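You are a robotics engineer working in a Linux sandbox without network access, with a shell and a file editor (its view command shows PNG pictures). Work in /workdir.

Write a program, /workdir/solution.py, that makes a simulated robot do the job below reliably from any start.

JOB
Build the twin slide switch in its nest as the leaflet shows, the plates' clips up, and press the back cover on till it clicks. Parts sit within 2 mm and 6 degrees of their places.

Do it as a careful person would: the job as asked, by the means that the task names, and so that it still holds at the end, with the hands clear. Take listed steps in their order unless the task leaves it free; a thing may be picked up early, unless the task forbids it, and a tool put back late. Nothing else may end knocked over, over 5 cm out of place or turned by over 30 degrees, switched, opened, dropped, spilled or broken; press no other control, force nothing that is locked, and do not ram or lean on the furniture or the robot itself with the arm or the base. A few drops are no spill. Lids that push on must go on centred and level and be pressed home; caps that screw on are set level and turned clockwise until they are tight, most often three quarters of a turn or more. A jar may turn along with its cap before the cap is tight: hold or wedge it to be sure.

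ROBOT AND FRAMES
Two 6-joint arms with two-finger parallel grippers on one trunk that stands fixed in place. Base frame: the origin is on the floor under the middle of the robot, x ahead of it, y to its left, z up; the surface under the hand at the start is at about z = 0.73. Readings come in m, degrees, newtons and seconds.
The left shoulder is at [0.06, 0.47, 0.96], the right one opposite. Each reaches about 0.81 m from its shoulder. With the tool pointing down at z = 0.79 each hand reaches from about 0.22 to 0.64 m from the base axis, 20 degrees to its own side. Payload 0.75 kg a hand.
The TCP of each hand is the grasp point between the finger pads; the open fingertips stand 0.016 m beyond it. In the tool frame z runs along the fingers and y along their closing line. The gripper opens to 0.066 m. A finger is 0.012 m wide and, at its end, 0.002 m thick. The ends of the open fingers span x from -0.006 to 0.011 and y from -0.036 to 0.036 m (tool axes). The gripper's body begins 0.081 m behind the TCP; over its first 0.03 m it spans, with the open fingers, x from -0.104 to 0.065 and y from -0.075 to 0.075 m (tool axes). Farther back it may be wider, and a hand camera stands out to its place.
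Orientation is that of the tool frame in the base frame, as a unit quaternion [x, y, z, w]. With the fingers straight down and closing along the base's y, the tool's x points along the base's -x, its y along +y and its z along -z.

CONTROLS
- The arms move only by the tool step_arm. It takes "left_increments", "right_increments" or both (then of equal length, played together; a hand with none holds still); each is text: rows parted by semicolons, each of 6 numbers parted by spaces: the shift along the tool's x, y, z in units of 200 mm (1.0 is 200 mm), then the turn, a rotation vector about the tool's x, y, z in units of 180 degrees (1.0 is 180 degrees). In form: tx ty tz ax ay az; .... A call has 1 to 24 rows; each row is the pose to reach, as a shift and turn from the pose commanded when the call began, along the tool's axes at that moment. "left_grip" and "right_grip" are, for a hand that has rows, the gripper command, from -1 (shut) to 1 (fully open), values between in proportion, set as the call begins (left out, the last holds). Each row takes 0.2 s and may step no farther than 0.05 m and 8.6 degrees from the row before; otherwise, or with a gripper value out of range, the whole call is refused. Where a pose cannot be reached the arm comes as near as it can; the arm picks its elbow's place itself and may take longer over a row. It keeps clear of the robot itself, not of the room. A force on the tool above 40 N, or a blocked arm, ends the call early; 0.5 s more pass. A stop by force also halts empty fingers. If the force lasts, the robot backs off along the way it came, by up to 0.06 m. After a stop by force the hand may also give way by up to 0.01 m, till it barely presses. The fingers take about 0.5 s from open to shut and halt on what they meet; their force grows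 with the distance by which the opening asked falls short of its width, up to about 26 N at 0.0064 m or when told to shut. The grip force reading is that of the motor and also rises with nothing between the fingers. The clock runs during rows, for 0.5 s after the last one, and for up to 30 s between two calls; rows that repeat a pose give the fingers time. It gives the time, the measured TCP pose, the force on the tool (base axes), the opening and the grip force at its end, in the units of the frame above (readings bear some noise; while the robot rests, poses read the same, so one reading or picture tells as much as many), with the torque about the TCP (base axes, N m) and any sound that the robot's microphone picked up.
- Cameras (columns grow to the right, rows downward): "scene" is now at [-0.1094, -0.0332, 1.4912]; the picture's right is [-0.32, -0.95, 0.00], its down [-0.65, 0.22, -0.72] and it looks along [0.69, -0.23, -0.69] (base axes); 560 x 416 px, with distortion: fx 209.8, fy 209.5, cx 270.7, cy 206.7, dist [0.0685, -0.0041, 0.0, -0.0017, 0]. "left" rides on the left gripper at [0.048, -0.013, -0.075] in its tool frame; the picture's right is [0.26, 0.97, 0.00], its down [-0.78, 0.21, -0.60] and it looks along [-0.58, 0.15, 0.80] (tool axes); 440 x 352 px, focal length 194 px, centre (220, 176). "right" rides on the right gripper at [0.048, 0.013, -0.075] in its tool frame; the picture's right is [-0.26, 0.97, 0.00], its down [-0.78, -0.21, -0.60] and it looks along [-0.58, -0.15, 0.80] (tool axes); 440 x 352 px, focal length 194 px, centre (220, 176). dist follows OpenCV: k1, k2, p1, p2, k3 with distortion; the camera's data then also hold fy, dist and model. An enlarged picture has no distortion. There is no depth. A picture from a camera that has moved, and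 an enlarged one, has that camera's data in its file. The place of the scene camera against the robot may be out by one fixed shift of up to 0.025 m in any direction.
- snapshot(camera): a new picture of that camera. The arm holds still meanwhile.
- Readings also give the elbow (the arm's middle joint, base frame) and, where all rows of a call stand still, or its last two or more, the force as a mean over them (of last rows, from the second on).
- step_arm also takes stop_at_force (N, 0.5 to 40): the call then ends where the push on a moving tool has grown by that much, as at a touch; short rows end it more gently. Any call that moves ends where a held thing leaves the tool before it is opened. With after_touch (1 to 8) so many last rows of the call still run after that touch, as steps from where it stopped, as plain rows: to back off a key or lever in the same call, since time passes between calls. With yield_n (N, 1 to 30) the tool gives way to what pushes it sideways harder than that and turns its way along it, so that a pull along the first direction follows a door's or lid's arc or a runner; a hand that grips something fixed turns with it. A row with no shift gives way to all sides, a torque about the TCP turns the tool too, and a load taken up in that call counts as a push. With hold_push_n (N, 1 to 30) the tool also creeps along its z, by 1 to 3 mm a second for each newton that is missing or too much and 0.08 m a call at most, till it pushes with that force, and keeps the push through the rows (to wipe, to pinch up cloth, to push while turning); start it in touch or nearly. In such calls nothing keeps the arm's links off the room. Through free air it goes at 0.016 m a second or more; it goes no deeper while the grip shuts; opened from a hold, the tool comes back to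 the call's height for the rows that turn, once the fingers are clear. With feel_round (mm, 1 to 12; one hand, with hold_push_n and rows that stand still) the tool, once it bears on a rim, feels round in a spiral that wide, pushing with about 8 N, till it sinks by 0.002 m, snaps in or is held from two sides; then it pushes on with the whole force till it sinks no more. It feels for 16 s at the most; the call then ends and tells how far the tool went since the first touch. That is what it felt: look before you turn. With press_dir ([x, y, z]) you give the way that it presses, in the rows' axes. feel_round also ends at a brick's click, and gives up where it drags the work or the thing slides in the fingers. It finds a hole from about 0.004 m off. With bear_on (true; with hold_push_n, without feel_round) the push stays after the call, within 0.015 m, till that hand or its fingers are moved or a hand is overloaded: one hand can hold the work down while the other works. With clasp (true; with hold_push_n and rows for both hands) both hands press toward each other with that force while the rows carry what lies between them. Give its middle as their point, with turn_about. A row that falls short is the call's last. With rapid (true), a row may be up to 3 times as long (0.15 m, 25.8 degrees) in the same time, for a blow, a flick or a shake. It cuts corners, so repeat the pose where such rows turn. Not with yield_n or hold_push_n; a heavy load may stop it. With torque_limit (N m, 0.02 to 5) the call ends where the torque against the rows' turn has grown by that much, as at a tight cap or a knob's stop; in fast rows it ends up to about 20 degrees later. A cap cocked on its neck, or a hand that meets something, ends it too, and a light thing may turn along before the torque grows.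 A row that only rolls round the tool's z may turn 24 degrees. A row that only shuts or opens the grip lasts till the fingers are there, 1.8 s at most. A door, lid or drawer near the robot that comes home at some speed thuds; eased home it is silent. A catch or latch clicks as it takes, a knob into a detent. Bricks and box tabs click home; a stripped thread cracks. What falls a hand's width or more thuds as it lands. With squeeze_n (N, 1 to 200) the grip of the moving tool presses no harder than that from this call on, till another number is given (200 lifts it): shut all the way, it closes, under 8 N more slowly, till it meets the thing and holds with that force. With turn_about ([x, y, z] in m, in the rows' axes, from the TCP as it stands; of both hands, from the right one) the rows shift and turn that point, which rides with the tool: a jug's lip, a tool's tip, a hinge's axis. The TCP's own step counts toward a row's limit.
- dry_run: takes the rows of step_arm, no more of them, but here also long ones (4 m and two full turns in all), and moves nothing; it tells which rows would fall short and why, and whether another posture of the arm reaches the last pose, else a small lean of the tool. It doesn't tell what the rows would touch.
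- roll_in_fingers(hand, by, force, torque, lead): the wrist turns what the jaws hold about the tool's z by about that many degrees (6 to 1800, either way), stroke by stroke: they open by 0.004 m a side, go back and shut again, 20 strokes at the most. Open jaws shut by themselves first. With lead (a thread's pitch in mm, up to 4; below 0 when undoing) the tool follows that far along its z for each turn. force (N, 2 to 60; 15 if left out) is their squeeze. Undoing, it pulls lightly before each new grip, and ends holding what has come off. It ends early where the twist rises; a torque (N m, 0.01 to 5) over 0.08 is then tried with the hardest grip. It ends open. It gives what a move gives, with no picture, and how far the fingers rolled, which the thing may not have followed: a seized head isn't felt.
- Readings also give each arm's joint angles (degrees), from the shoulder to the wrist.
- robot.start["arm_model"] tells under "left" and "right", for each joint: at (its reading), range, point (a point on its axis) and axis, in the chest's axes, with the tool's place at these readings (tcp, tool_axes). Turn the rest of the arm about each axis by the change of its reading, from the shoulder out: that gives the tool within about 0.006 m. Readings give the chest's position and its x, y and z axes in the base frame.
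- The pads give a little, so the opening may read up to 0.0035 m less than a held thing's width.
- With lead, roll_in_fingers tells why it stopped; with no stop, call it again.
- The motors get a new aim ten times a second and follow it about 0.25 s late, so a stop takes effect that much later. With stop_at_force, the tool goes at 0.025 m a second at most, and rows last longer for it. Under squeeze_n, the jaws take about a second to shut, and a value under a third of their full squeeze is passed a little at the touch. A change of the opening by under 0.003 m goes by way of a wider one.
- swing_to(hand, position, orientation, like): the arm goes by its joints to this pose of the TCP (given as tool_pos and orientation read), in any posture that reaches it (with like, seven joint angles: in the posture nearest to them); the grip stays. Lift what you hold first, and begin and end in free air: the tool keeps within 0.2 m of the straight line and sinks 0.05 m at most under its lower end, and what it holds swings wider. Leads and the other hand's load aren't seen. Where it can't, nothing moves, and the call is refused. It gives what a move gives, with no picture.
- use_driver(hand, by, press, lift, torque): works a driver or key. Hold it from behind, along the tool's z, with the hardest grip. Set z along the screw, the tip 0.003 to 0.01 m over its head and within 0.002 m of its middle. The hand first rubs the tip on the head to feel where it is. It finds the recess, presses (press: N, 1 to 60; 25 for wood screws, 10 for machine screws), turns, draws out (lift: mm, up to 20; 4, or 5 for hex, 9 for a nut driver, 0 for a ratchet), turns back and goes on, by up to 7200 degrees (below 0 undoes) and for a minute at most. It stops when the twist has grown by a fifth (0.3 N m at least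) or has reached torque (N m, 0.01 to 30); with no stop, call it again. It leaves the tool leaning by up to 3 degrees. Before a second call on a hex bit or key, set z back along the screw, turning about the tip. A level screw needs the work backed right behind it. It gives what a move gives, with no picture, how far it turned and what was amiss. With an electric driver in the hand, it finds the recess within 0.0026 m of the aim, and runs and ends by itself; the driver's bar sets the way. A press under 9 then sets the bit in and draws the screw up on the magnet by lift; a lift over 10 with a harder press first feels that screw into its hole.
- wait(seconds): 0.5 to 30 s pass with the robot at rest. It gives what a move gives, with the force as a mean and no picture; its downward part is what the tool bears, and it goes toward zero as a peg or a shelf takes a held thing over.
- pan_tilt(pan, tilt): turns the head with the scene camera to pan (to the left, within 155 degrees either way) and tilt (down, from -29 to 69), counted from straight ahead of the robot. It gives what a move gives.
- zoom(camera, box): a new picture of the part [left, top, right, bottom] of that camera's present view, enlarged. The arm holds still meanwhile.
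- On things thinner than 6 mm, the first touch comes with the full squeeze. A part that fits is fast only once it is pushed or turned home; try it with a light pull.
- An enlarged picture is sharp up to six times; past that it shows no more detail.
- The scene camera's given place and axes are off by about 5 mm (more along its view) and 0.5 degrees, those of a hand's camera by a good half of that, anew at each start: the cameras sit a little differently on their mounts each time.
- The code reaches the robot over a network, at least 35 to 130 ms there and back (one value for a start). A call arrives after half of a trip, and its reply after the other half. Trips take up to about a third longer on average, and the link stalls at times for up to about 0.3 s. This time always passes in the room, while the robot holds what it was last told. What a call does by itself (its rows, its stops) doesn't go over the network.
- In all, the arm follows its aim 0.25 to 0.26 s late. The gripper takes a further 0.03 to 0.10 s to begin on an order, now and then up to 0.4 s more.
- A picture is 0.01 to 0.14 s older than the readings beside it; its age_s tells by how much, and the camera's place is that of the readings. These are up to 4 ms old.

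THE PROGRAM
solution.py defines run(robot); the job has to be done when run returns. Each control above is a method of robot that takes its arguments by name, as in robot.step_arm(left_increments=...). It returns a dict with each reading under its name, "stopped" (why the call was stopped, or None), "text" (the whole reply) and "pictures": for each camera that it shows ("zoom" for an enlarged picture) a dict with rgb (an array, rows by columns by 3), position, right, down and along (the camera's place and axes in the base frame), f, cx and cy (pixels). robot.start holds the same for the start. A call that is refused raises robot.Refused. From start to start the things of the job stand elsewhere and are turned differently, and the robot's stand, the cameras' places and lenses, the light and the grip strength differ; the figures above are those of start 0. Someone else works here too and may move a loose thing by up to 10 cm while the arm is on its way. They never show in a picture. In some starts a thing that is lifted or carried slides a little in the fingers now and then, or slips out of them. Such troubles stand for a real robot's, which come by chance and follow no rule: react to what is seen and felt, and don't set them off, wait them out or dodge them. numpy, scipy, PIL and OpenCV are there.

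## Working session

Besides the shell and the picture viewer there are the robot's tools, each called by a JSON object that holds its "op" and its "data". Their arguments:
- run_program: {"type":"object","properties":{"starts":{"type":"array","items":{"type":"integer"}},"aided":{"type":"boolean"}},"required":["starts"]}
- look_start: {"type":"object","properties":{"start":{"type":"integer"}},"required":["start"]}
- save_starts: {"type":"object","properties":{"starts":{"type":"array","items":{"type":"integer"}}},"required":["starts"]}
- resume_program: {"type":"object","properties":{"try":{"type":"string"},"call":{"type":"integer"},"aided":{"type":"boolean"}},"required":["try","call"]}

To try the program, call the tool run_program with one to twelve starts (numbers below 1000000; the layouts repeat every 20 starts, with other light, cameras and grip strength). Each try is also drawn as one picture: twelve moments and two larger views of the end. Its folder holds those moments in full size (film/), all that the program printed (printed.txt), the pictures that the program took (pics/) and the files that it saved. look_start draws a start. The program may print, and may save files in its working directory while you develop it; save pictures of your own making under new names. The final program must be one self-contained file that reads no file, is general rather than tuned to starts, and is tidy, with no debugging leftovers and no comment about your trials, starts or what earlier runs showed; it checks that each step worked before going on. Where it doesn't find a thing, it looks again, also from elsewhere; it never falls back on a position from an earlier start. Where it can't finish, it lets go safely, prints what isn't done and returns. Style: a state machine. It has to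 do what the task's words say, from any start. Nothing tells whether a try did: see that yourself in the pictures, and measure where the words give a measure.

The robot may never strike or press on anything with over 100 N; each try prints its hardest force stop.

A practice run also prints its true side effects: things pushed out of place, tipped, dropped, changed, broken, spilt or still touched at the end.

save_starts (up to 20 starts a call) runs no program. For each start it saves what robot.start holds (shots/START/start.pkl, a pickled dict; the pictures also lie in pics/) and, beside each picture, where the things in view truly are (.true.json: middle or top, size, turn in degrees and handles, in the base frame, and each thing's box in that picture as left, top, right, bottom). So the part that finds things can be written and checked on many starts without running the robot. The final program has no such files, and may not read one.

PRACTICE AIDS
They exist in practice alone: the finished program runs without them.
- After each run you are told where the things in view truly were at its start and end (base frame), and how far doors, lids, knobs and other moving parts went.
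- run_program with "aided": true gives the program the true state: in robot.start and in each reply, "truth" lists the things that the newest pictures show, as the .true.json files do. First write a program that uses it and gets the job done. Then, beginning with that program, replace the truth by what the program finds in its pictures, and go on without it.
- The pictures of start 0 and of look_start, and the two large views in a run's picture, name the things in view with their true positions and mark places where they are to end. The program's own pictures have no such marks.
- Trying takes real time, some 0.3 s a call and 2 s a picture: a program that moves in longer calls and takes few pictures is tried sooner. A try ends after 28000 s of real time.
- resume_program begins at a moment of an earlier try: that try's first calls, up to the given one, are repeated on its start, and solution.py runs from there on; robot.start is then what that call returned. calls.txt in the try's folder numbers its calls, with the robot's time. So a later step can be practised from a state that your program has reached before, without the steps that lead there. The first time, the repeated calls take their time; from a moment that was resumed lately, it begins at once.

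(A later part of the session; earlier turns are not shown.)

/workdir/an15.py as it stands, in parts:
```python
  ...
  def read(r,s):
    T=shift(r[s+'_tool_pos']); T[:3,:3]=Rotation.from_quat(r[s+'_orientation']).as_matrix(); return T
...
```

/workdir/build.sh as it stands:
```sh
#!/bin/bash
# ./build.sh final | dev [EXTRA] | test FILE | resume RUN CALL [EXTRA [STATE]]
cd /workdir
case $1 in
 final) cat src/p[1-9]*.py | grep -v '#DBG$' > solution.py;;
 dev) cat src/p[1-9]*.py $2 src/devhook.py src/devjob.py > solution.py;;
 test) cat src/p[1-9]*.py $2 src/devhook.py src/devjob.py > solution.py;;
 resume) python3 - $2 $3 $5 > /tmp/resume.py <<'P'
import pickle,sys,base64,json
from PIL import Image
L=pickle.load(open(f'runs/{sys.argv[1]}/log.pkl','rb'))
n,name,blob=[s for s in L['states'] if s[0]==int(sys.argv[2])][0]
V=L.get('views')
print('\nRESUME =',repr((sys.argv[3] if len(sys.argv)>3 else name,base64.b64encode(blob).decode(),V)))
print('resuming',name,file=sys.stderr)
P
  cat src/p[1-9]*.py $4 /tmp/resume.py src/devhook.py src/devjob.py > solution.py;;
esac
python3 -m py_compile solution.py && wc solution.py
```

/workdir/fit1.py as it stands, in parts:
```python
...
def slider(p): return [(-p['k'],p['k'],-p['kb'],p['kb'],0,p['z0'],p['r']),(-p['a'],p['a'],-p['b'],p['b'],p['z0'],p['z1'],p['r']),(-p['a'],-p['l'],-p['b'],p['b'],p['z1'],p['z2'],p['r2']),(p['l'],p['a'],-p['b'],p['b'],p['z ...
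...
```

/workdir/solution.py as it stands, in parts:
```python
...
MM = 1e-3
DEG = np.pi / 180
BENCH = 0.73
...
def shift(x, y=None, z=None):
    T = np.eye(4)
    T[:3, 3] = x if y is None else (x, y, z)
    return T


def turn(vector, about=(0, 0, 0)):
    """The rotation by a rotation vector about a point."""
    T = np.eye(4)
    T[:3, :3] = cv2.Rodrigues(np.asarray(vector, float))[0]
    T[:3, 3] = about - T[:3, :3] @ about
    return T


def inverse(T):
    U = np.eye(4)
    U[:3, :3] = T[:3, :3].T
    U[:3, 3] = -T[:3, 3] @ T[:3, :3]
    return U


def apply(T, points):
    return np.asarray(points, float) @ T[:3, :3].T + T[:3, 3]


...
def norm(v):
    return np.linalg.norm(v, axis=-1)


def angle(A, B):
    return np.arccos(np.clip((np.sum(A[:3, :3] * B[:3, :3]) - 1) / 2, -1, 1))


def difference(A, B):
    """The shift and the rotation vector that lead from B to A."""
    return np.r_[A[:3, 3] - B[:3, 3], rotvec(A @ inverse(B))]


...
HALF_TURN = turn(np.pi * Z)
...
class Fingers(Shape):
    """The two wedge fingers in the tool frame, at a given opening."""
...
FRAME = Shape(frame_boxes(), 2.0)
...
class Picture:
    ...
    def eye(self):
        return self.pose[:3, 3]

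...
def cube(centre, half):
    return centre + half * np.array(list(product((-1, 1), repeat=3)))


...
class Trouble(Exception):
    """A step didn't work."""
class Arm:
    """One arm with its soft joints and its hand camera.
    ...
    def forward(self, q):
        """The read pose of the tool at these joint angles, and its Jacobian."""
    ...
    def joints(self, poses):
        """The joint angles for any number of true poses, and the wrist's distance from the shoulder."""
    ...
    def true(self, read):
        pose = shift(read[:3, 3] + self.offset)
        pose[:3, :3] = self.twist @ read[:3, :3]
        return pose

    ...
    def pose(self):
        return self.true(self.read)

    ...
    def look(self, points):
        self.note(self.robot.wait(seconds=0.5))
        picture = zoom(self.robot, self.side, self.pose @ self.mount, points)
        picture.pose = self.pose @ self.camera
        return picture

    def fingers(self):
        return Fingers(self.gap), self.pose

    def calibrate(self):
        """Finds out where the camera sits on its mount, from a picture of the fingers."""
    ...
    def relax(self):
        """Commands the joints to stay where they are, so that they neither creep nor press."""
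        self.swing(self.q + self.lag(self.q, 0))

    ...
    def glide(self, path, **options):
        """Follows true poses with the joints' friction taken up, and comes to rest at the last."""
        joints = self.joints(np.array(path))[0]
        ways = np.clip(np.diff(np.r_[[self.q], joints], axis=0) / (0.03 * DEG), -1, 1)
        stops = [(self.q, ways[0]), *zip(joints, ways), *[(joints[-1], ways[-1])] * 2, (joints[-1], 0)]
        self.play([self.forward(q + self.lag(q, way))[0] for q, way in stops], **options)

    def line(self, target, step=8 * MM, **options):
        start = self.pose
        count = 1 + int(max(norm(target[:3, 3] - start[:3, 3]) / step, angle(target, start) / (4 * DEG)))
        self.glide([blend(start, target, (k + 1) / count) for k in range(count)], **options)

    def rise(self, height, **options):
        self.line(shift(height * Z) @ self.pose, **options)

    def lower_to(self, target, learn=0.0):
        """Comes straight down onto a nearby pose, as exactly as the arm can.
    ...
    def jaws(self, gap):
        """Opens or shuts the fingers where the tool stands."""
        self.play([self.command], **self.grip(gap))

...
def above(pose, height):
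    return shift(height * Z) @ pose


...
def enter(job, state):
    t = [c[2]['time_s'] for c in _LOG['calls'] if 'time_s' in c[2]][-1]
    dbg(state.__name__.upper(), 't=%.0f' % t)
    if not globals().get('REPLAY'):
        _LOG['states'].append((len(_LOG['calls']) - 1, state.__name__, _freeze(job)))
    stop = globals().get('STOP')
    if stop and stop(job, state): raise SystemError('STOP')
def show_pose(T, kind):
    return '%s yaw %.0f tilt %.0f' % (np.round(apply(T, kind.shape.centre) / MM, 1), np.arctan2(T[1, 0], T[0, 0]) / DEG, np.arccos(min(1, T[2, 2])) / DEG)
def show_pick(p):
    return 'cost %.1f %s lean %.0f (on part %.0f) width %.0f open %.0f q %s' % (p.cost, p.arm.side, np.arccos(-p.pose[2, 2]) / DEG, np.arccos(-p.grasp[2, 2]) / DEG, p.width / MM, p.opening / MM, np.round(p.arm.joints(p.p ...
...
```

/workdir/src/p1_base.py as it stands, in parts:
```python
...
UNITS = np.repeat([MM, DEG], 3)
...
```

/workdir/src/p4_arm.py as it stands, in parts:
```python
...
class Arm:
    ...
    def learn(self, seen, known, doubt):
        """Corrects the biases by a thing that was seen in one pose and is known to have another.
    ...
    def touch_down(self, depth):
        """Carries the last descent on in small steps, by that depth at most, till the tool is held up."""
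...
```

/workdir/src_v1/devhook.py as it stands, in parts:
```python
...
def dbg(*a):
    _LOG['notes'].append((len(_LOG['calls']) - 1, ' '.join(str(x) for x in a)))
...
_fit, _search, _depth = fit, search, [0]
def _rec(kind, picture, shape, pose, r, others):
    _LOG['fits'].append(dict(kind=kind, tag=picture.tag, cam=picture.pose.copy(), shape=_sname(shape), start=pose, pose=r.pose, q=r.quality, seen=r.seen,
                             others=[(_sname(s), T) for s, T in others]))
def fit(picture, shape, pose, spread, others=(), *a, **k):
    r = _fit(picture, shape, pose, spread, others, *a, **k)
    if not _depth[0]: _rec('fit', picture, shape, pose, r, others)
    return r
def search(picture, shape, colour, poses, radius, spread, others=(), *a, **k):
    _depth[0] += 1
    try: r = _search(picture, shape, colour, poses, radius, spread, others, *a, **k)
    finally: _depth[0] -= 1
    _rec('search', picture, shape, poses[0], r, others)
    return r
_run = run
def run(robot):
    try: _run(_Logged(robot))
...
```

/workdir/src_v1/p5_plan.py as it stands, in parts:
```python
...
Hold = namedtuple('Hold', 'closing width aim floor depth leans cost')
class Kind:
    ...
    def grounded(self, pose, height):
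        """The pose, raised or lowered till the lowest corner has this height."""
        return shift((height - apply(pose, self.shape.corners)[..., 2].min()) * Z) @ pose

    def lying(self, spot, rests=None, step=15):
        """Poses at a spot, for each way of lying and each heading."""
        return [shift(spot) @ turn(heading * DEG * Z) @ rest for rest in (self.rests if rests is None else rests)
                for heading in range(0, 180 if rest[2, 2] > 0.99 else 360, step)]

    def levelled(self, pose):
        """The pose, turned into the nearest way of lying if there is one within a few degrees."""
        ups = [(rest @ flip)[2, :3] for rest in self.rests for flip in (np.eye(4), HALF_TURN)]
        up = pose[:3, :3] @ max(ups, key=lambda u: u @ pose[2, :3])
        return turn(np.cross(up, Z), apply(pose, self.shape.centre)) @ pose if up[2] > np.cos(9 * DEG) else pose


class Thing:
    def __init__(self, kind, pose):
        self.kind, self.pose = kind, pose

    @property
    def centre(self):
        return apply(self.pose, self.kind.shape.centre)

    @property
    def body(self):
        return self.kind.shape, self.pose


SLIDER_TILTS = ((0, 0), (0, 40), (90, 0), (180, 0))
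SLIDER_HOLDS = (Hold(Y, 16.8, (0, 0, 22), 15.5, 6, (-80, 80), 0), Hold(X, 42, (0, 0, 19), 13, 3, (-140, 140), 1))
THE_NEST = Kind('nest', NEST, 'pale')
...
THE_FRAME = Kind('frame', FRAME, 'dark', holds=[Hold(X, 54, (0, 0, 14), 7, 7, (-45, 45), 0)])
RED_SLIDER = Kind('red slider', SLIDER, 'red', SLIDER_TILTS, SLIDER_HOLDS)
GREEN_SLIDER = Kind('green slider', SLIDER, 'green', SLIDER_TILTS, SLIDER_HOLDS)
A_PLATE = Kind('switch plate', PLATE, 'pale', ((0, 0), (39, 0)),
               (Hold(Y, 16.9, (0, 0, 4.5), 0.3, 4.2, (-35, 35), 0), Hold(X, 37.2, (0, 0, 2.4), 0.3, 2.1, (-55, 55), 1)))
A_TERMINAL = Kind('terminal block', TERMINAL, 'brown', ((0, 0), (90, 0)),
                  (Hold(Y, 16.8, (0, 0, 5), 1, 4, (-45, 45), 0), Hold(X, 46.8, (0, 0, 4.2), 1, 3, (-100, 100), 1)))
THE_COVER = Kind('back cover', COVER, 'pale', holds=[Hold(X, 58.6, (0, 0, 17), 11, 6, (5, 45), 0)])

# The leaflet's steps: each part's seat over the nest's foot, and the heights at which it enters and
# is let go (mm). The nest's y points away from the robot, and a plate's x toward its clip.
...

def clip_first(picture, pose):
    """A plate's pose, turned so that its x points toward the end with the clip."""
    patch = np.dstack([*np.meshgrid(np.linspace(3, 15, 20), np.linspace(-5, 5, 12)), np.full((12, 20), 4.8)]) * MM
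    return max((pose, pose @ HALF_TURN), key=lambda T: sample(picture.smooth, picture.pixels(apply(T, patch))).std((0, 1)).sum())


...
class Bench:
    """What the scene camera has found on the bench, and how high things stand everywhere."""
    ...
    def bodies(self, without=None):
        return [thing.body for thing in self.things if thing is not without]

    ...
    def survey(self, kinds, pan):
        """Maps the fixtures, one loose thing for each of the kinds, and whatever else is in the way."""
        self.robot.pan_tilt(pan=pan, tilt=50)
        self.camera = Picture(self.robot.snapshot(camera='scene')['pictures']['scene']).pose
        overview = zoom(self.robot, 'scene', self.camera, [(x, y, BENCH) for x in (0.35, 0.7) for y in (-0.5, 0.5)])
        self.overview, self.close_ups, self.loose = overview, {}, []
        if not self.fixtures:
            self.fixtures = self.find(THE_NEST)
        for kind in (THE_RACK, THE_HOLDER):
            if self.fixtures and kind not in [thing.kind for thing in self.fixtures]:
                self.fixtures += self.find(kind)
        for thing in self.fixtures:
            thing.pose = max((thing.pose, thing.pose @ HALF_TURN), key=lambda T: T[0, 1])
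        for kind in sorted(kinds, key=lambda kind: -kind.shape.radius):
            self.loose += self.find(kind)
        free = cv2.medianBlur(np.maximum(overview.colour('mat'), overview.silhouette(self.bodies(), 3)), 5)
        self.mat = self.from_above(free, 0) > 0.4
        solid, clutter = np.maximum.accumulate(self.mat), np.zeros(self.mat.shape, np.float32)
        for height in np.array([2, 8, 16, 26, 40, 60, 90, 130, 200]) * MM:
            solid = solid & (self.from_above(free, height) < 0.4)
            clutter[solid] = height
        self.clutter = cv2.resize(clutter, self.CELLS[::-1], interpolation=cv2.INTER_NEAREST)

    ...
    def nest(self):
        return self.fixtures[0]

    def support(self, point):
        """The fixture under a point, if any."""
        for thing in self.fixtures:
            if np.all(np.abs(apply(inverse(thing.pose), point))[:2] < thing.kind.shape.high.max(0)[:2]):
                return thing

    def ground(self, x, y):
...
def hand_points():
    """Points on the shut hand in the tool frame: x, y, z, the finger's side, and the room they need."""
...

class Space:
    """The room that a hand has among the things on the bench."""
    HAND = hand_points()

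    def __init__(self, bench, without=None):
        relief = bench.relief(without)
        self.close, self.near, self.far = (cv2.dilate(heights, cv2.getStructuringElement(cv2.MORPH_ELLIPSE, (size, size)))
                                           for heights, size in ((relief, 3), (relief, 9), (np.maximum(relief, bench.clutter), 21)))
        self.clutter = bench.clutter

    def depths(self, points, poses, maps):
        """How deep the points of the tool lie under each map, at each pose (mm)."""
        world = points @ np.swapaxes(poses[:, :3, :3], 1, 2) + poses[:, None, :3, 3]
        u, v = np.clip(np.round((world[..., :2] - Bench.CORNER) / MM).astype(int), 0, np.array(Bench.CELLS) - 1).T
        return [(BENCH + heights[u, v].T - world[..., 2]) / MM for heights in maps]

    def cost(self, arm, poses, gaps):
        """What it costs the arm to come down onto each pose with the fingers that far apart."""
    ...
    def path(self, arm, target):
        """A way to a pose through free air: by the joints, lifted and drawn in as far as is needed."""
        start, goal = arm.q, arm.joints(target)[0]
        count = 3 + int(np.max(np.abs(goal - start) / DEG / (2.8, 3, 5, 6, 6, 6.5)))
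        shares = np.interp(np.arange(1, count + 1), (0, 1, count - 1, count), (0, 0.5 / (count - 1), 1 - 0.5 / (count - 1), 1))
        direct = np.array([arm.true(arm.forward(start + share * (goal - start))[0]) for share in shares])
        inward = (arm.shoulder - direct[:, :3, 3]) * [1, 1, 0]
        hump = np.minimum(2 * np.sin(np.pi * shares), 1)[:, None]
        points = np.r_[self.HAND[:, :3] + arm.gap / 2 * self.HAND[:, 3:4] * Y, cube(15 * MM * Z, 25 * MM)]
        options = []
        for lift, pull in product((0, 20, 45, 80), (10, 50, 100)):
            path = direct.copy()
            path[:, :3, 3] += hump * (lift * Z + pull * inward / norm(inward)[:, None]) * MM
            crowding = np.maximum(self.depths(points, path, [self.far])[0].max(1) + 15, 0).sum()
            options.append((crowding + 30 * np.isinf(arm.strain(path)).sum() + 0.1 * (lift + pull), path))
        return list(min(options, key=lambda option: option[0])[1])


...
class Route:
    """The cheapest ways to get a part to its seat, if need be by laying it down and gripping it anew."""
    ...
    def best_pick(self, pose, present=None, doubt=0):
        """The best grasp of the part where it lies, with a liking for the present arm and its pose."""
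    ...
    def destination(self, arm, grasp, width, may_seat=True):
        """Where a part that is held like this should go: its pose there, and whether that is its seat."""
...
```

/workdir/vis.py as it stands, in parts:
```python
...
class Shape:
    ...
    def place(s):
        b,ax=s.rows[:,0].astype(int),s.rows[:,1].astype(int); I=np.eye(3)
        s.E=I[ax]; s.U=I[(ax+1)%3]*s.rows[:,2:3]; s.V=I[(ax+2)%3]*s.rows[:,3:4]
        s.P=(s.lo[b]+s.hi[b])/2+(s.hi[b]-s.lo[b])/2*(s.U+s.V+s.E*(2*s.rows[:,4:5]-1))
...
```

```bash
cd /workdir; export OMP_NUM_THREADS=1 OPENBLAS_NUM_THREADS=1; python3 - <<'P'
s=open('src/p5_plan.py').read()
s=s.replace('''class Thing:
    def __init__(self, kind, pose):
        self.kind, self.pose = kind, pose
''','''class Thing:
    """A thing on the map. Its slack says how far off its pose may be (mm, degrees)."""

    def __init__(self, kind, pose):
        self.kind, self.pose = kind, pose
        self.slack = np.array([6, 6, 0.7, 0.4, 0.4, 3])
''')
s=s.replace('''SLIDER_HOLDS = (Hold(Y, 16.8, (0, 0, 22), 15.5, 6, (-80, 80), 0), Hold(X, 42, (0, 0, 19), 13, 3, (-140, 140), 1))''',
'''SLIDER_HOLDS = (Hold(Y, 16.8, (0, 0, 22), 15.5, 6, (-80, 80), 0), Hold(Y, 16.8, (0, 0, 25), 17.5, 6, (-30, 30), 2),
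                Hold(X, 42, (0, 0, 19), 13, 3, (-140, 140), 1))''')
a=s.index("# The leaflet's steps"); b=s.index("def clip_first")
s=s[:a]+'''# The leaflet's steps: each part's seat across the nest and over its foot, the heights at which the part
# enters and may be let go, and how far it may lie off its seat along the channels (mm).
# The nest's y points away from the robot, and a plate's x toward its clip.
Step = namedtuple('Step', 'kind across height entry release play')
STEPS = (Step(THE_FRAME, 0, 15.8, 18.8, 15.8, 1.9),
         Step(RED_SLIDER, 18, 5.6, 22.4, 15.5, 1.4), Step(GREEN_SLIDER, -18, 5.6, 22.4, 15.5, 1.4),
         Step(A_PLATE, 18, 27.6, 36.4, 27.6, 1.5), Step(A_PLATE, -18, 27.6, 36.4, 27.6, 1.5),
         Step(A_TERMINAL, 18, 33, 36.4, 33, 1.6), Step(A_TERMINAL, -18, 33, 36.4, 33, 1.6),
         Step(THE_COVER, 0, 21.4, 36.4, 22, 1.9))


'''+s[b:]
s=s.replace('''    def support(self, point):
        """The fixture under a point, if any."""
        for thing in self.fixtures:
            if np.all(np.abs(apply(inverse(thing.pose), point))[:2] < thing.kind.shape.high.max(0)[:2]):
                return thing
''','''    def support(self, point, margin=0.0):
        """The fixture under a point, if any."""
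        for thing in self.fixtures:
            if np.all(np.abs(apply(inverse(thing.pose), point))[:2] < thing.kind.shape.high.max(0)[:2] + margin):
                return thing

    def move(self, thing, pose):
        """Corrects a thing's pose, along with those of the things on it."""
        riders = [other for other in self.seated + self.loose if self.support(other.centre) is thing]
        correction = pose @ inverse(thing.pose)
        for other in [thing] + riders:
            other.pose = correction @ other.pose
''')
s=s.replace('''        for thing in self.fixtures:
            thing.pose = max(''','''        for thing in self.fixtures:
            thing.pose = max(''')
s=s.replace('''    HAND = hand_points()

    def __init__(self, bench, without=None):
        relief = bench.relief(without)
''','''    HAND = hand_points()
    DECK_EDGE, DECK_HEIGHT = 0.21, 0.13

    def __init__(self, bench, without=None):
        relief = bench.relief(without)
        relief[:int((self.DECK_EDGE - bench.CORNER[0]) / MM)] = self.DECK_HEIGHT
''')
s=s.replace('"""The room that a hand has among the things on the bench."""','"""The room that a hand has among the things on the bench and before the robot\'s own deck."""')
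s=s.replace("arm.true(arm.forward(start + share * (goal - start))[0])","arm.true(start + share * (goal - start))")
s=s.replace('''class Space:''','''def pointing(offset):
    """Poses of the tool, with all headings, leans and rolls, that bring a point of its frame to the origin."""
    return np.array([turn(heading * DEG * Z) @ turn((180 + lean) * DEG * Y) @ turn(roll * DEG * Z) @ shift(-offset)
                     for heading in range(0, 360, 20) for lean in range(5, 50, 5) for roll in range(0, 360, 30)])


class Space:''')
open('src/p5_plan.py','w').write(s)
P
cat > src/p6_job.py <<'P'


# ---------------------------------------------------------------- the job

class Job:
    """The state machine. Each state is a method that returns the next state, or None at the end."""
    HOVER = 55 * MM
    PATIENCE = 60
    GOOD = 0.45
    # Where the tries at a seat aim, relative to its middle (mm).
    AIMS = ((0, 0), (0, 0), (0, 0.9), (0, -0.9), (1, 0), (-1, 0))

    def __init__(self, robot):
        self.robot, self.bench = robot, Bench(robot)
        self.arms = [Arm(robot, side) for side in ('left', 'right')]
        self.steps, self.effort, self.tries = list(STEPS), 0, 0
        self.arm = self.part = self.route = self.pick = self.grasp = self.goal = None
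        self.oriented = self.clicked = False

    def run(self, state):
        while state:
            self.effort += 1
            if self.effort > self.PATIENCE + 10 * (self.grasp is not None):
                state = self.give_up
            enter(self, state)  #DBG
            try:
                state = state()
            except (Trouble, self.robot.Refused) as trouble:
                print(trouble)
                dbg('TROUBLE', trouble)  #DBG
                state = None if state in (self.give_up, self.finish) else self.recover

    # states: getting to know the bench

    def prepare(self):
        for arm in self.arms:
            arm.relax()
            if not arm.calibrate():
                self.park(arm)
                arm.calibrate()
        return self.survey

    def survey(self):
        """Maps the bench with the arms out of the way, if need be with the head turned another way."""
        self.use(None)
        for pan in (0, 15, -15):
            self.bench.survey([step.kind for step in self.steps], pan)
            dbg('  found', *['%s%s' % (t.kind.name[:3], np.round(t.centre / MM).astype(int)) for t in self.bench.things])  #DBG
            if self.bench.fixtures and any(thing.kind is self.steps[0].kind for thing in self.bench.loose):
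                return self.choose if self.oriented else self.orient
        print(f'the {self.steps[0].kind.name if self.bench.fixtures else "nest"} is nowhere to be seen')
        return self.give_up

    def orient(self):
        """Lets each hand look at two fixtures, so that its arm learns its biases."""
        self.oriented = True
        bench, space, views = self.bench, Space(self.bench), pointing(np.array([-15, 0, 85]) * MM)
        for arm in self.arms:
            costs = np.array([space.cost(arm, shift(thing.centre) @ views, Arm.OPEN) for thing in bench.fixtures])
            costs[1:] += 3
            for k in [k for k in np.argsort(costs.min(1))[:2] if np.isfinite(costs[k].min())]:
                self.use(arm)
                arm.glide(space.path(arm, shift(bench.fixtures[k].centre) @ views[costs[k].argmin()]))
                self.sight(arm.look(self.surroundings(bench.fixtures[k])), bench.fixtures[k])
        return self.choose

    # states: taking a part

    def choose(self):
        """Decides on the next part: one that lies astray in the nest, else the one that the leaflet asks for."""
        bench, step = self.bench, self.steps[0]
        strays = [thing for thing in bench.loose if bench.support(thing.centre) is bench.nest]
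        parts = strays or [thing for thing in bench.loose if thing.kind is step.kind]
        if not parts:
            return self.survey
        routes = [Route(bench, self.arms, part, self.seats(step.release) if part.kind is step.kind else []) for part in parts]
        picks = [min(route.best_pick(part.pose), route.best_pick(above(part.pose, 20 * MM), doubt=50), key=attrgetter('cost'))
                 for route, part in zip(routes, parts)]
        self.pick, self.route, self.part = min(zip(picks, routes, parts), key=lambda option: option[0].cost)
        dbg('  part', self.part.kind.name, 'pick', show_pick(self.pick))  #DBG
        if np.isinf(self.pick.cost):
            raise Trouble(f'no hand can get at the {self.part.kind.name}')
        return self.approach

    def approach(self):
        """Takes a hand over the part and finds the part with that hand's camera."""
        arm = self.use(self.pick.arm)
        arm.glide(Space(self.bench).path(arm, above(self.pick.pose, self.HOVER)), **arm.grip(Arm.OPEN))
        if not self.locate():
            return self.survey
        self.pick = self.route.best_pick(self.part.pose, arm)
        dbg('  pick', show_pick(self.pick))  #DBG
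        if np.isinf(self.pick.cost):
            return self.choose
        return self.grip if self.pick.arm is arm and angle(self.pick.pose, arm.pose) < 25 * DEG else self.approach

    def grip(self):
        """Comes close, measures the part once more and shuts the fingers on it."""
        arm, part, pick, kind = self.arm, self.part, self.pick, self.part.kind
        planned, spread = inverse(part.pose) @ pick.pose, (3, 3, 0.8, 0.6, 0.6, 3)
        arm.line(above(pick.pose, 20 * MM), **arm.grip(pick.opening))
        picture = arm.look(cube(part.centre, 0.7 * kind.shape.radius + 6 * MM))
        found = search(picture, kind.shape, kind.colour, [part.pose], 6 * MM, spread, self.around(part))
        found = measure(picture, kind.shape, kind.colour, found.pose, spread, self.around(part))
        dbg('  low look q %.2f' % found.quality, difference(found.pose, part.pose) / UNITS)  #DBG
        if found.quality < self.GOOD:
            arm.rise(self.HOVER - 20 * MM)
            return self.approach
        part.pose = found.pose
        arm.lower_to(part.pose @ planned)
        arm.relax()
        # The jaws will centre the part and square it up; the rest of the miss stays.
        nominal, centre = inverse(pick.grasp), shift(kind.shape.centre)
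        miss = difference(inverse(arm.pose) @ part.pose @ centre, nominal @ centre) * (1, 0, 1, 0, 1, 0)
        self.grasp = inverse(shift(miss[:3]) @ turn(miss[3:], apply(nominal, kind.shape.centre)) @ nominal)
        arm.jaws(0)
        dbg('  gap', arm.gap / MM, 'of', pick.width / MM)  #DBG
        if not self.holds():
            raise Trouble(f'the fingers missed the {kind.name}')
        return self.lift

    def lift(self):
        arm, part = self.arm, self.part
        self.bench.loose.remove(part)
        self.tries = 0
        arm.rise(self.HOVER)
        self.measure_grasp(arm.look(apply(self.held, part.kind.shape.corners * 1.3)), 1.0)
        return self.carry

    def carry(self):
        """Takes the part to over its seat, or to a free spot if it can't be seated as it is held."""
        arm, bench = self.arm, self.bench
        may_seat = self.tries < len(self.AIMS) and self.effort < self.PATIENCE
        self.goal, to_seat = self.route.destination(arm, self.grasp, self.pick.width, may_seat)
        top = max(apply(thing.pose, thing.kind.shape.corners)[..., 2].max() for thing in [bench.nest] + bench.seated)
        arm.glide(Space(bench).path(arm, above(self.goal @ self.grasp, top + 22 * MM - self.goal[2, 3] if to_seat else 30 * MM)))
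        return self.align if to_seat else self.set_down

    def set_down(self):
        """Stands the part on the bench, to be taken again in another way."""
        arm, part = self.arm, self.part
        self.measure_grasp(arm.look(apply(self.held, part.kind.shape.corners * 1.3)), 0.7)
        arm.lower_to(above(self.goal @ self.grasp, 6 * MM))
        arm.touch_down(16 * MM)
        gap = apply(self.held, part.kind.shape.corners)[..., 2].min() - BENCH
        dbg('  FELT bench at %.1f' % (gap / MM))  #DBG
        part.pose = part.kind.grounded(part.kind.levelled(self.held), BENCH)
        self.let_go(12 * MM)
        self.bench.loose.append(part)
        return self.choose

    # states: seating a part

    def align(self):
        """Brings the part to just over its seat, with the nest and the part in one picture."""
        arm, step = self.arm, self.steps[0]
        self.tries += 1
        self.sight_nest()
        arm.line(self.seat(step.entry + 22) @ self.grasp)
        arm.lower_to(self.seat(step.entry + 4) @ self.grasp, learn=0.6)
        self.sight_nest()
        return self.insert

    def insert(self):
        """Lowers the part till it is held up, and lets go only if that is deep enough."""
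        arm, step = self.arm, self.steps[0]
        aside = shift(np.r_[self.AIMS[(self.tries - 1) % len(self.AIMS)], 0] * MM)
        arm.lower_to(self.seat(step.entry + 1) @ aside @ self.grasp)
        arm.touch_down((step.entry + 1 - step.release + 4.5) * MM)
        height = (self.held[2, 3] - self.seat(step.release)[2, 3]) / MM
        dbg('  FELT %.1f' % height, difference(inverse(self.seat(step.release)) @ self.held, np.eye(4)) / UNITS)  #DBG
        if height > 1.8:
            arm.rise((step.entry - step.release - height + 22) * MM)
            return self.align if self.tries < len(self.AIMS) else self.carry
        self.part.pose = self.seat(step.height)
        self.let_go(5 * MM)
        return self.inspect

    def inspect(self):
        """Checks by a picture that the part sits in its place. If not, it counts as loose again."""
        step, part, kind = self.steps[0], self.part, self.part.kind
        picture = self.sight_nest()
        seat = self.seat(step.height)
        found = measure(picture, kind.shape, kind.colour, seat, (2, 2, 0.5, 0.5, 0.5, 3), self.around(part))
        miss = np.abs(difference(inverse(seat) @ found.pose, np.eye(4)) / UNITS)
        dbg('  SEATED', kind.name, 'q %.2f' % found.quality, difference(inverse(seat) @ found.pose, np.eye(4)) / UNITS)  #DBG
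        part.pose = found.pose
        if found.quality < 0.4 or np.any(miss > (step.play, 1.6, 3, 6, 6, 4)):
            print(f'the {kind.name} does not sit right')
            self.bench.loose.append(part)
            return self.choose
        self.bench.seated.append(part)
        self.steps.pop(0)
        self.effort = self.tries = 0
        return self.choose if self.steps else self.press

    def press(self):
        """Pushes on the middle of the cover with the shut fingers, ever harder, till it clicks."""
        bench, space, cover = self.bench, Space(self.bench), self.bench.seated[-1]
        self.tries += 1
        poses = shift(apply(cover.pose, 26 * MM * Z)) @ pointing(Fingers.TIP)
        costs = np.array([space.cost(arm, above(poses, 8 * MM), 0) + np.maximum(arm.joints(poses)[0][:, 1] / DEG - 56, 0)
                          + 3 * (1 + poses[:, 2, 2]) for arm in self.arms])
        side, k = np.unravel_index(costs.argmin(), costs.shape)
        arm, touch = self.use(self.arms[side]), inverse(cover.pose) @ poses[k]
        arm.glide(space.path(arm, above(poses[k], 35 * MM)))
        self.sight_nest()
        arm.line(above(cover.pose @ touch, 25 * MM), **arm.grip(0))
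        arm.lower_to(above(cover.pose @ touch, 4 * MM))
        arm.touch_down(14 * MM)
        q = arm.q
        for force in range(4, 37, 4):
            arm.press(q, force)
            dbg('  PRESS', force, difference(arm.pose, arm.true(q)) / UNITS, arm.reply[arm.side + '_contact_force'], arm.reply['text'].split('time_s')[0], [k for k in arm.reply if k not in self.robot.start])  #DBG
            if 'click' in arm.reply['text']:
                self.clicked = True
                break
        arm.relax()
        arm.rise(45 * MM)
        return self.finish

    def finish(self):
        self.use(None)

    # states: mishaps

    def recover(self):
        """Gets the hand clear after a step that didn't work, and goes on with the part if it is still held."""
        arm = self.arm
        if self.grasp is not None and self.part not in self.bench.loose and self.holds():
            self.tries += 1
            arm.rise(20 * MM)
            return self.carry
        if self.grasp is not None:
            self.let_go(12 * MM)
        elif arm and arm.pose[2, 3] < BENCH + 0.1:
            arm.rise(45 * MM)
        return self.survey if self.steps else self.press

    def give_up(self):
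        print('Not done:', ', '.join([f'seating the {step.kind.name}' for step in self.steps] + ['pressing the cover home']))
        if self.grasp is not None:
            self.arm.lower_to(above(self.arm.pose, -self.arm.RUN_UP))
            self.arm.touch_down(self.arm.pose[2, 3] - BENCH)
            self.let_go(12 * MM)
        self.use(None)

    # the hands

    def use(self, arm):
        """Makes an arm the working one and parks the other."""
        for other in self.arms:
            if other is not arm:
                self.park(other)
        self.arm = arm
        return arm

    def park(self, arm):
        target = shift(0.22, np.sign(arm.shoulder[1]) * 0.55, 1.0) @ turn(np.pi * Y)
        if norm(arm.pose[:3, 3] - target[:3, 3]) > 0.08:
            arm.glide(Space(self.bench).path(arm, target))

    def holds(self):
        return -4.5 * MM < self.arm.gap - self.pick.width < 2.5 * MM

    @property
    def held(self):
        return self.arm.pose @ inverse(self.grasp)

    def let_go(self, room):
        arm = self.arm
        arm.relax()
        arm.jaws(self.pick.width + room)
        self.grasp = None
        arm.rise(45 * MM)

    def seats(self, height):
        """The poses in which the step's part is right, at some height (mm). A plate follows its slider."""
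        step, seated = self.steps[0], self.bench.seated
        base = above(seated[0].pose, -STEPS[0].height * MM) if seated else self.bench.nest.pose
        along = apply(inverse(base), seated[-2].centre)[0] if step.kind is A_PLATE else 0
        seat = base @ shift(along, step.across * MM, height * MM)
        return [seat] if step.kind is A_PLATE else [seat, seat @ HALF_TURN]

    def seat(self, height):
        return min(self.seats(height), key=lambda pose: angle(pose, self.goal))

    # the hands' cameras

    def around(self, thing):
        """Whatever may hide a thing from the hand's camera."""
        held = [] if self.grasp is None else [(self.part.kind.shape, self.held)]
        return [self.arm.fingers()] + held + self.bench.bodies(thing)

    def spread(self, thing):
        """How far from its place on the map the hand's camera may see a thing (mm, degrees)."""
        return np.hypot(self.arm.spread(thing.centre), thing.slack)

    def leeway(self, thing):
        return min(2.5 * self.spread(thing)[:2].max() + 4, 40) * MM

    def surroundings(self, thing):
        corners = apply(thing.pose, thing.kind.shape.corners.reshape(-1, 3))
        return np.concatenate([corners + 0.7 * self.leeway(thing) * way for way in (X, -X, Y, -Y)])

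    def adopt(self, picture, thing, found, known):
        """Corrects the arm by a sighting of a large thing that lies level, and then the thing by the picture."""
        arm, kind, centre = self.arm, thing.kind, shift(thing.kind.shape.centre)
        if not arm.learn(found.pose @ centre, known @ centre, found.doubt + np.diag((thing.slack * UNITS) ** 2)):
            return False
        seen = arm.pose @ arm.camera @ inverse(picture.pose) @ found.pose
        picture.pose = arm.pose @ arm.camera
        self.bench.move(thing, fit(picture, kind.shape, kind.colour, seen, thing.slack, self.around(thing), 1.2, known).pose)
        return True

    def sight(self, picture, fixture):
        """Finds a fixture in the hand's picture, and makes the arm, the map and the picture agree on it."""
        kind, spread = fixture.kind, self.spread(fixture)
        known = kind.grounded(kind.levelled(fixture.pose), BENCH)
        poses = [above(known, rise * spread[2] * MM) @ turn(twist * spread[5] * DEG * Z) for rise in (0, -1, 1) for twist in (0, -1, 1)]
        found = search(picture, kind.shape, kind.colour, poses, self.leeway(fixture), 2.5 * spread, self.around(fixture))
        dbg('  fixture', kind.name, 'q %.2f seen %.2f' % found[1:3], 'spread', spread)  #DBG
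        if found.quality < 0.25 or not self.adopt(picture, fixture, found, known):
            self.arm.doubt *= 1.5
            return False
        fixture.slack = np.array([0.7, 0.7, 0.6, 0.3, 0.3, 0.4])
        return True

    def sight_nest(self):
        """Measures the nest, the frame in it and the part in the fingers, all in one picture."""
        arm, bench = self.arm, self.bench
        held = np.empty((0, 3)) if self.grasp is None else apply(self.held, self.part.kind.shape.corners.reshape(-1, 3) * 1.1)
        picture = arm.look(np.r_[self.surroundings(bench.nest), held])
        if self.grasp is not None:
            self.measure_grasp(picture, 0.5)
        if not self.sight(picture, bench.nest):
            raise Trouble('the hand camera cannot make out the nest')
        if bench.seated:
            frame = bench.seated[0]
            found = fit(picture, FRAME, 'dark', frame.pose, (0.5, 0.5, 0.05, 0.05, 0.05, 0.8), self.around(frame), 1.5)
            dbg('  frame q %.2f' % found.quality, difference(inverse(bench.nest.pose) @ found.pose, np.eye(4)) / UNITS)  #DBG
            correction = found.pose @ inverse(frame.pose)
            for thing in bench.seated:
                thing.pose = correction @ thing.pose
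        return picture

    def locate(self):
        """Finds the part in the hand's picture, however it lies."""
        arm, part, kind = self.arm, self.part, self.part.kind
        fixture = self.bench.support(part.centre, 8 * MM)
        points = cube(part.centre, 0.7 * (self.leeway(part) + kind.shape.radius))
        picture = arm.look(np.r_[points, self.surroundings(fixture)] if fixture else points)
        levels = [BENCH]
        if fixture:
            self.sight(picture, fixture)
            levels += list(BENCH + np.unique(fixture.kind.shape.high[:, 2]))
        poses = [pose for level in levels for pose in kind.lying(np.r_[part.centre[:2], level])]
        flat = [pose for pose in poses if np.abs(pose[2, :3]).max() > 0.99]
        slanted = [pose for pose in poses if np.abs(pose[2, :3]).max() <= 0.99] + [part.pose]
        spread = np.hypot(arm.spread(part.centre), (20, 20, 0.7, 0.5, 0.5, 10))
        loose = np.hypot(spread, (0, 0, 2, 4, 4, 0))
        options = [search(picture, kind.shape, kind.colour, poses, self.leeway(part), slack, self.around(part), 6)
                   for poses, slack in ((flat, spread), (slanted, loose))]
        found = options[int(options[1].quality > options[0].quality + 0.07)]
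        dbg('  located q %.2f (flat %.2f slanted %.2f)' % (found.quality, options[0].quality, options[1].quality), show_pose(found.pose, kind), 'spread', spread[2:5])  #DBG
        if found.quality < self.GOOD:
            return False
        part.pose = clip_first(picture, found.pose) if kind is A_PLATE else found.pose
        return True

    def measure_grasp(self, picture, slack):
        """Measures where the part sits in the fingers."""
        arm, kind = self.arm, self.part.kind
        if not self.holds():
            raise Trouble(f'the {kind.name} has slipped out of the fingers')
        spread = slack * np.array([1.5, 0.4, 1, 1, 2, 1])
        found = measure(picture, kind.shape, kind.colour, self.held, spread, [arm.fingers()], arm.pose[:3, :3])
        dbg('  in hand q %.2f' % found.quality, 'moved', difference(inverse(arm.pose) @ found.pose @ shift(kind.shape.centre), inverse(self.grasp) @ shift(kind.shape.centre)) / UNITS, 'gap %.1f' % (arm.gap / MM))  #DBG
        self.grasp = inverse(found.pose) @ arm.pose


def run(robot):
    job = Job(robot)
    job.run(job.prepare)
P
python3 - <<'P'
s=open('/workdir/src/devhook.py').read()
s=s.replace('''def fit(picture, shape, pose, spread, others=(), *a, **k):
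    r = _fit(picture, shape, pose, spread, others, *a, **k)''','''def fit(picture, shape, colour, pose, spread, others=(), *a, **k):
    r = _fit(picture, shape, colour, pose, spread, others, *a, **k)''')
s=s.replace('''_run = run
''','''_measure = measure
def measure(picture, shape, colour, pose, spread, others=(), *a, **k):
    _depth[0] += 1
    try: r = _measure(picture, shape, colour, pose, spread, others, *a, **k)
    finally: _depth[0] -= 1
    _rec('measure', picture, shape, pose, r, others)
    return r
_run = run
''')
open('/workdir/src/devhook.py','w').write(s)
P
cat > /tmp/x.py <<'P'

STEPS = (STEPS[0], STEPS[-1])
P
./build.sh dev /tmp/x.py; python3 -m pyflakes solution.py 2>&1 | head
```

```text
 1513 10164 81236 solution.py
python3.13: No module named pyflakes
```

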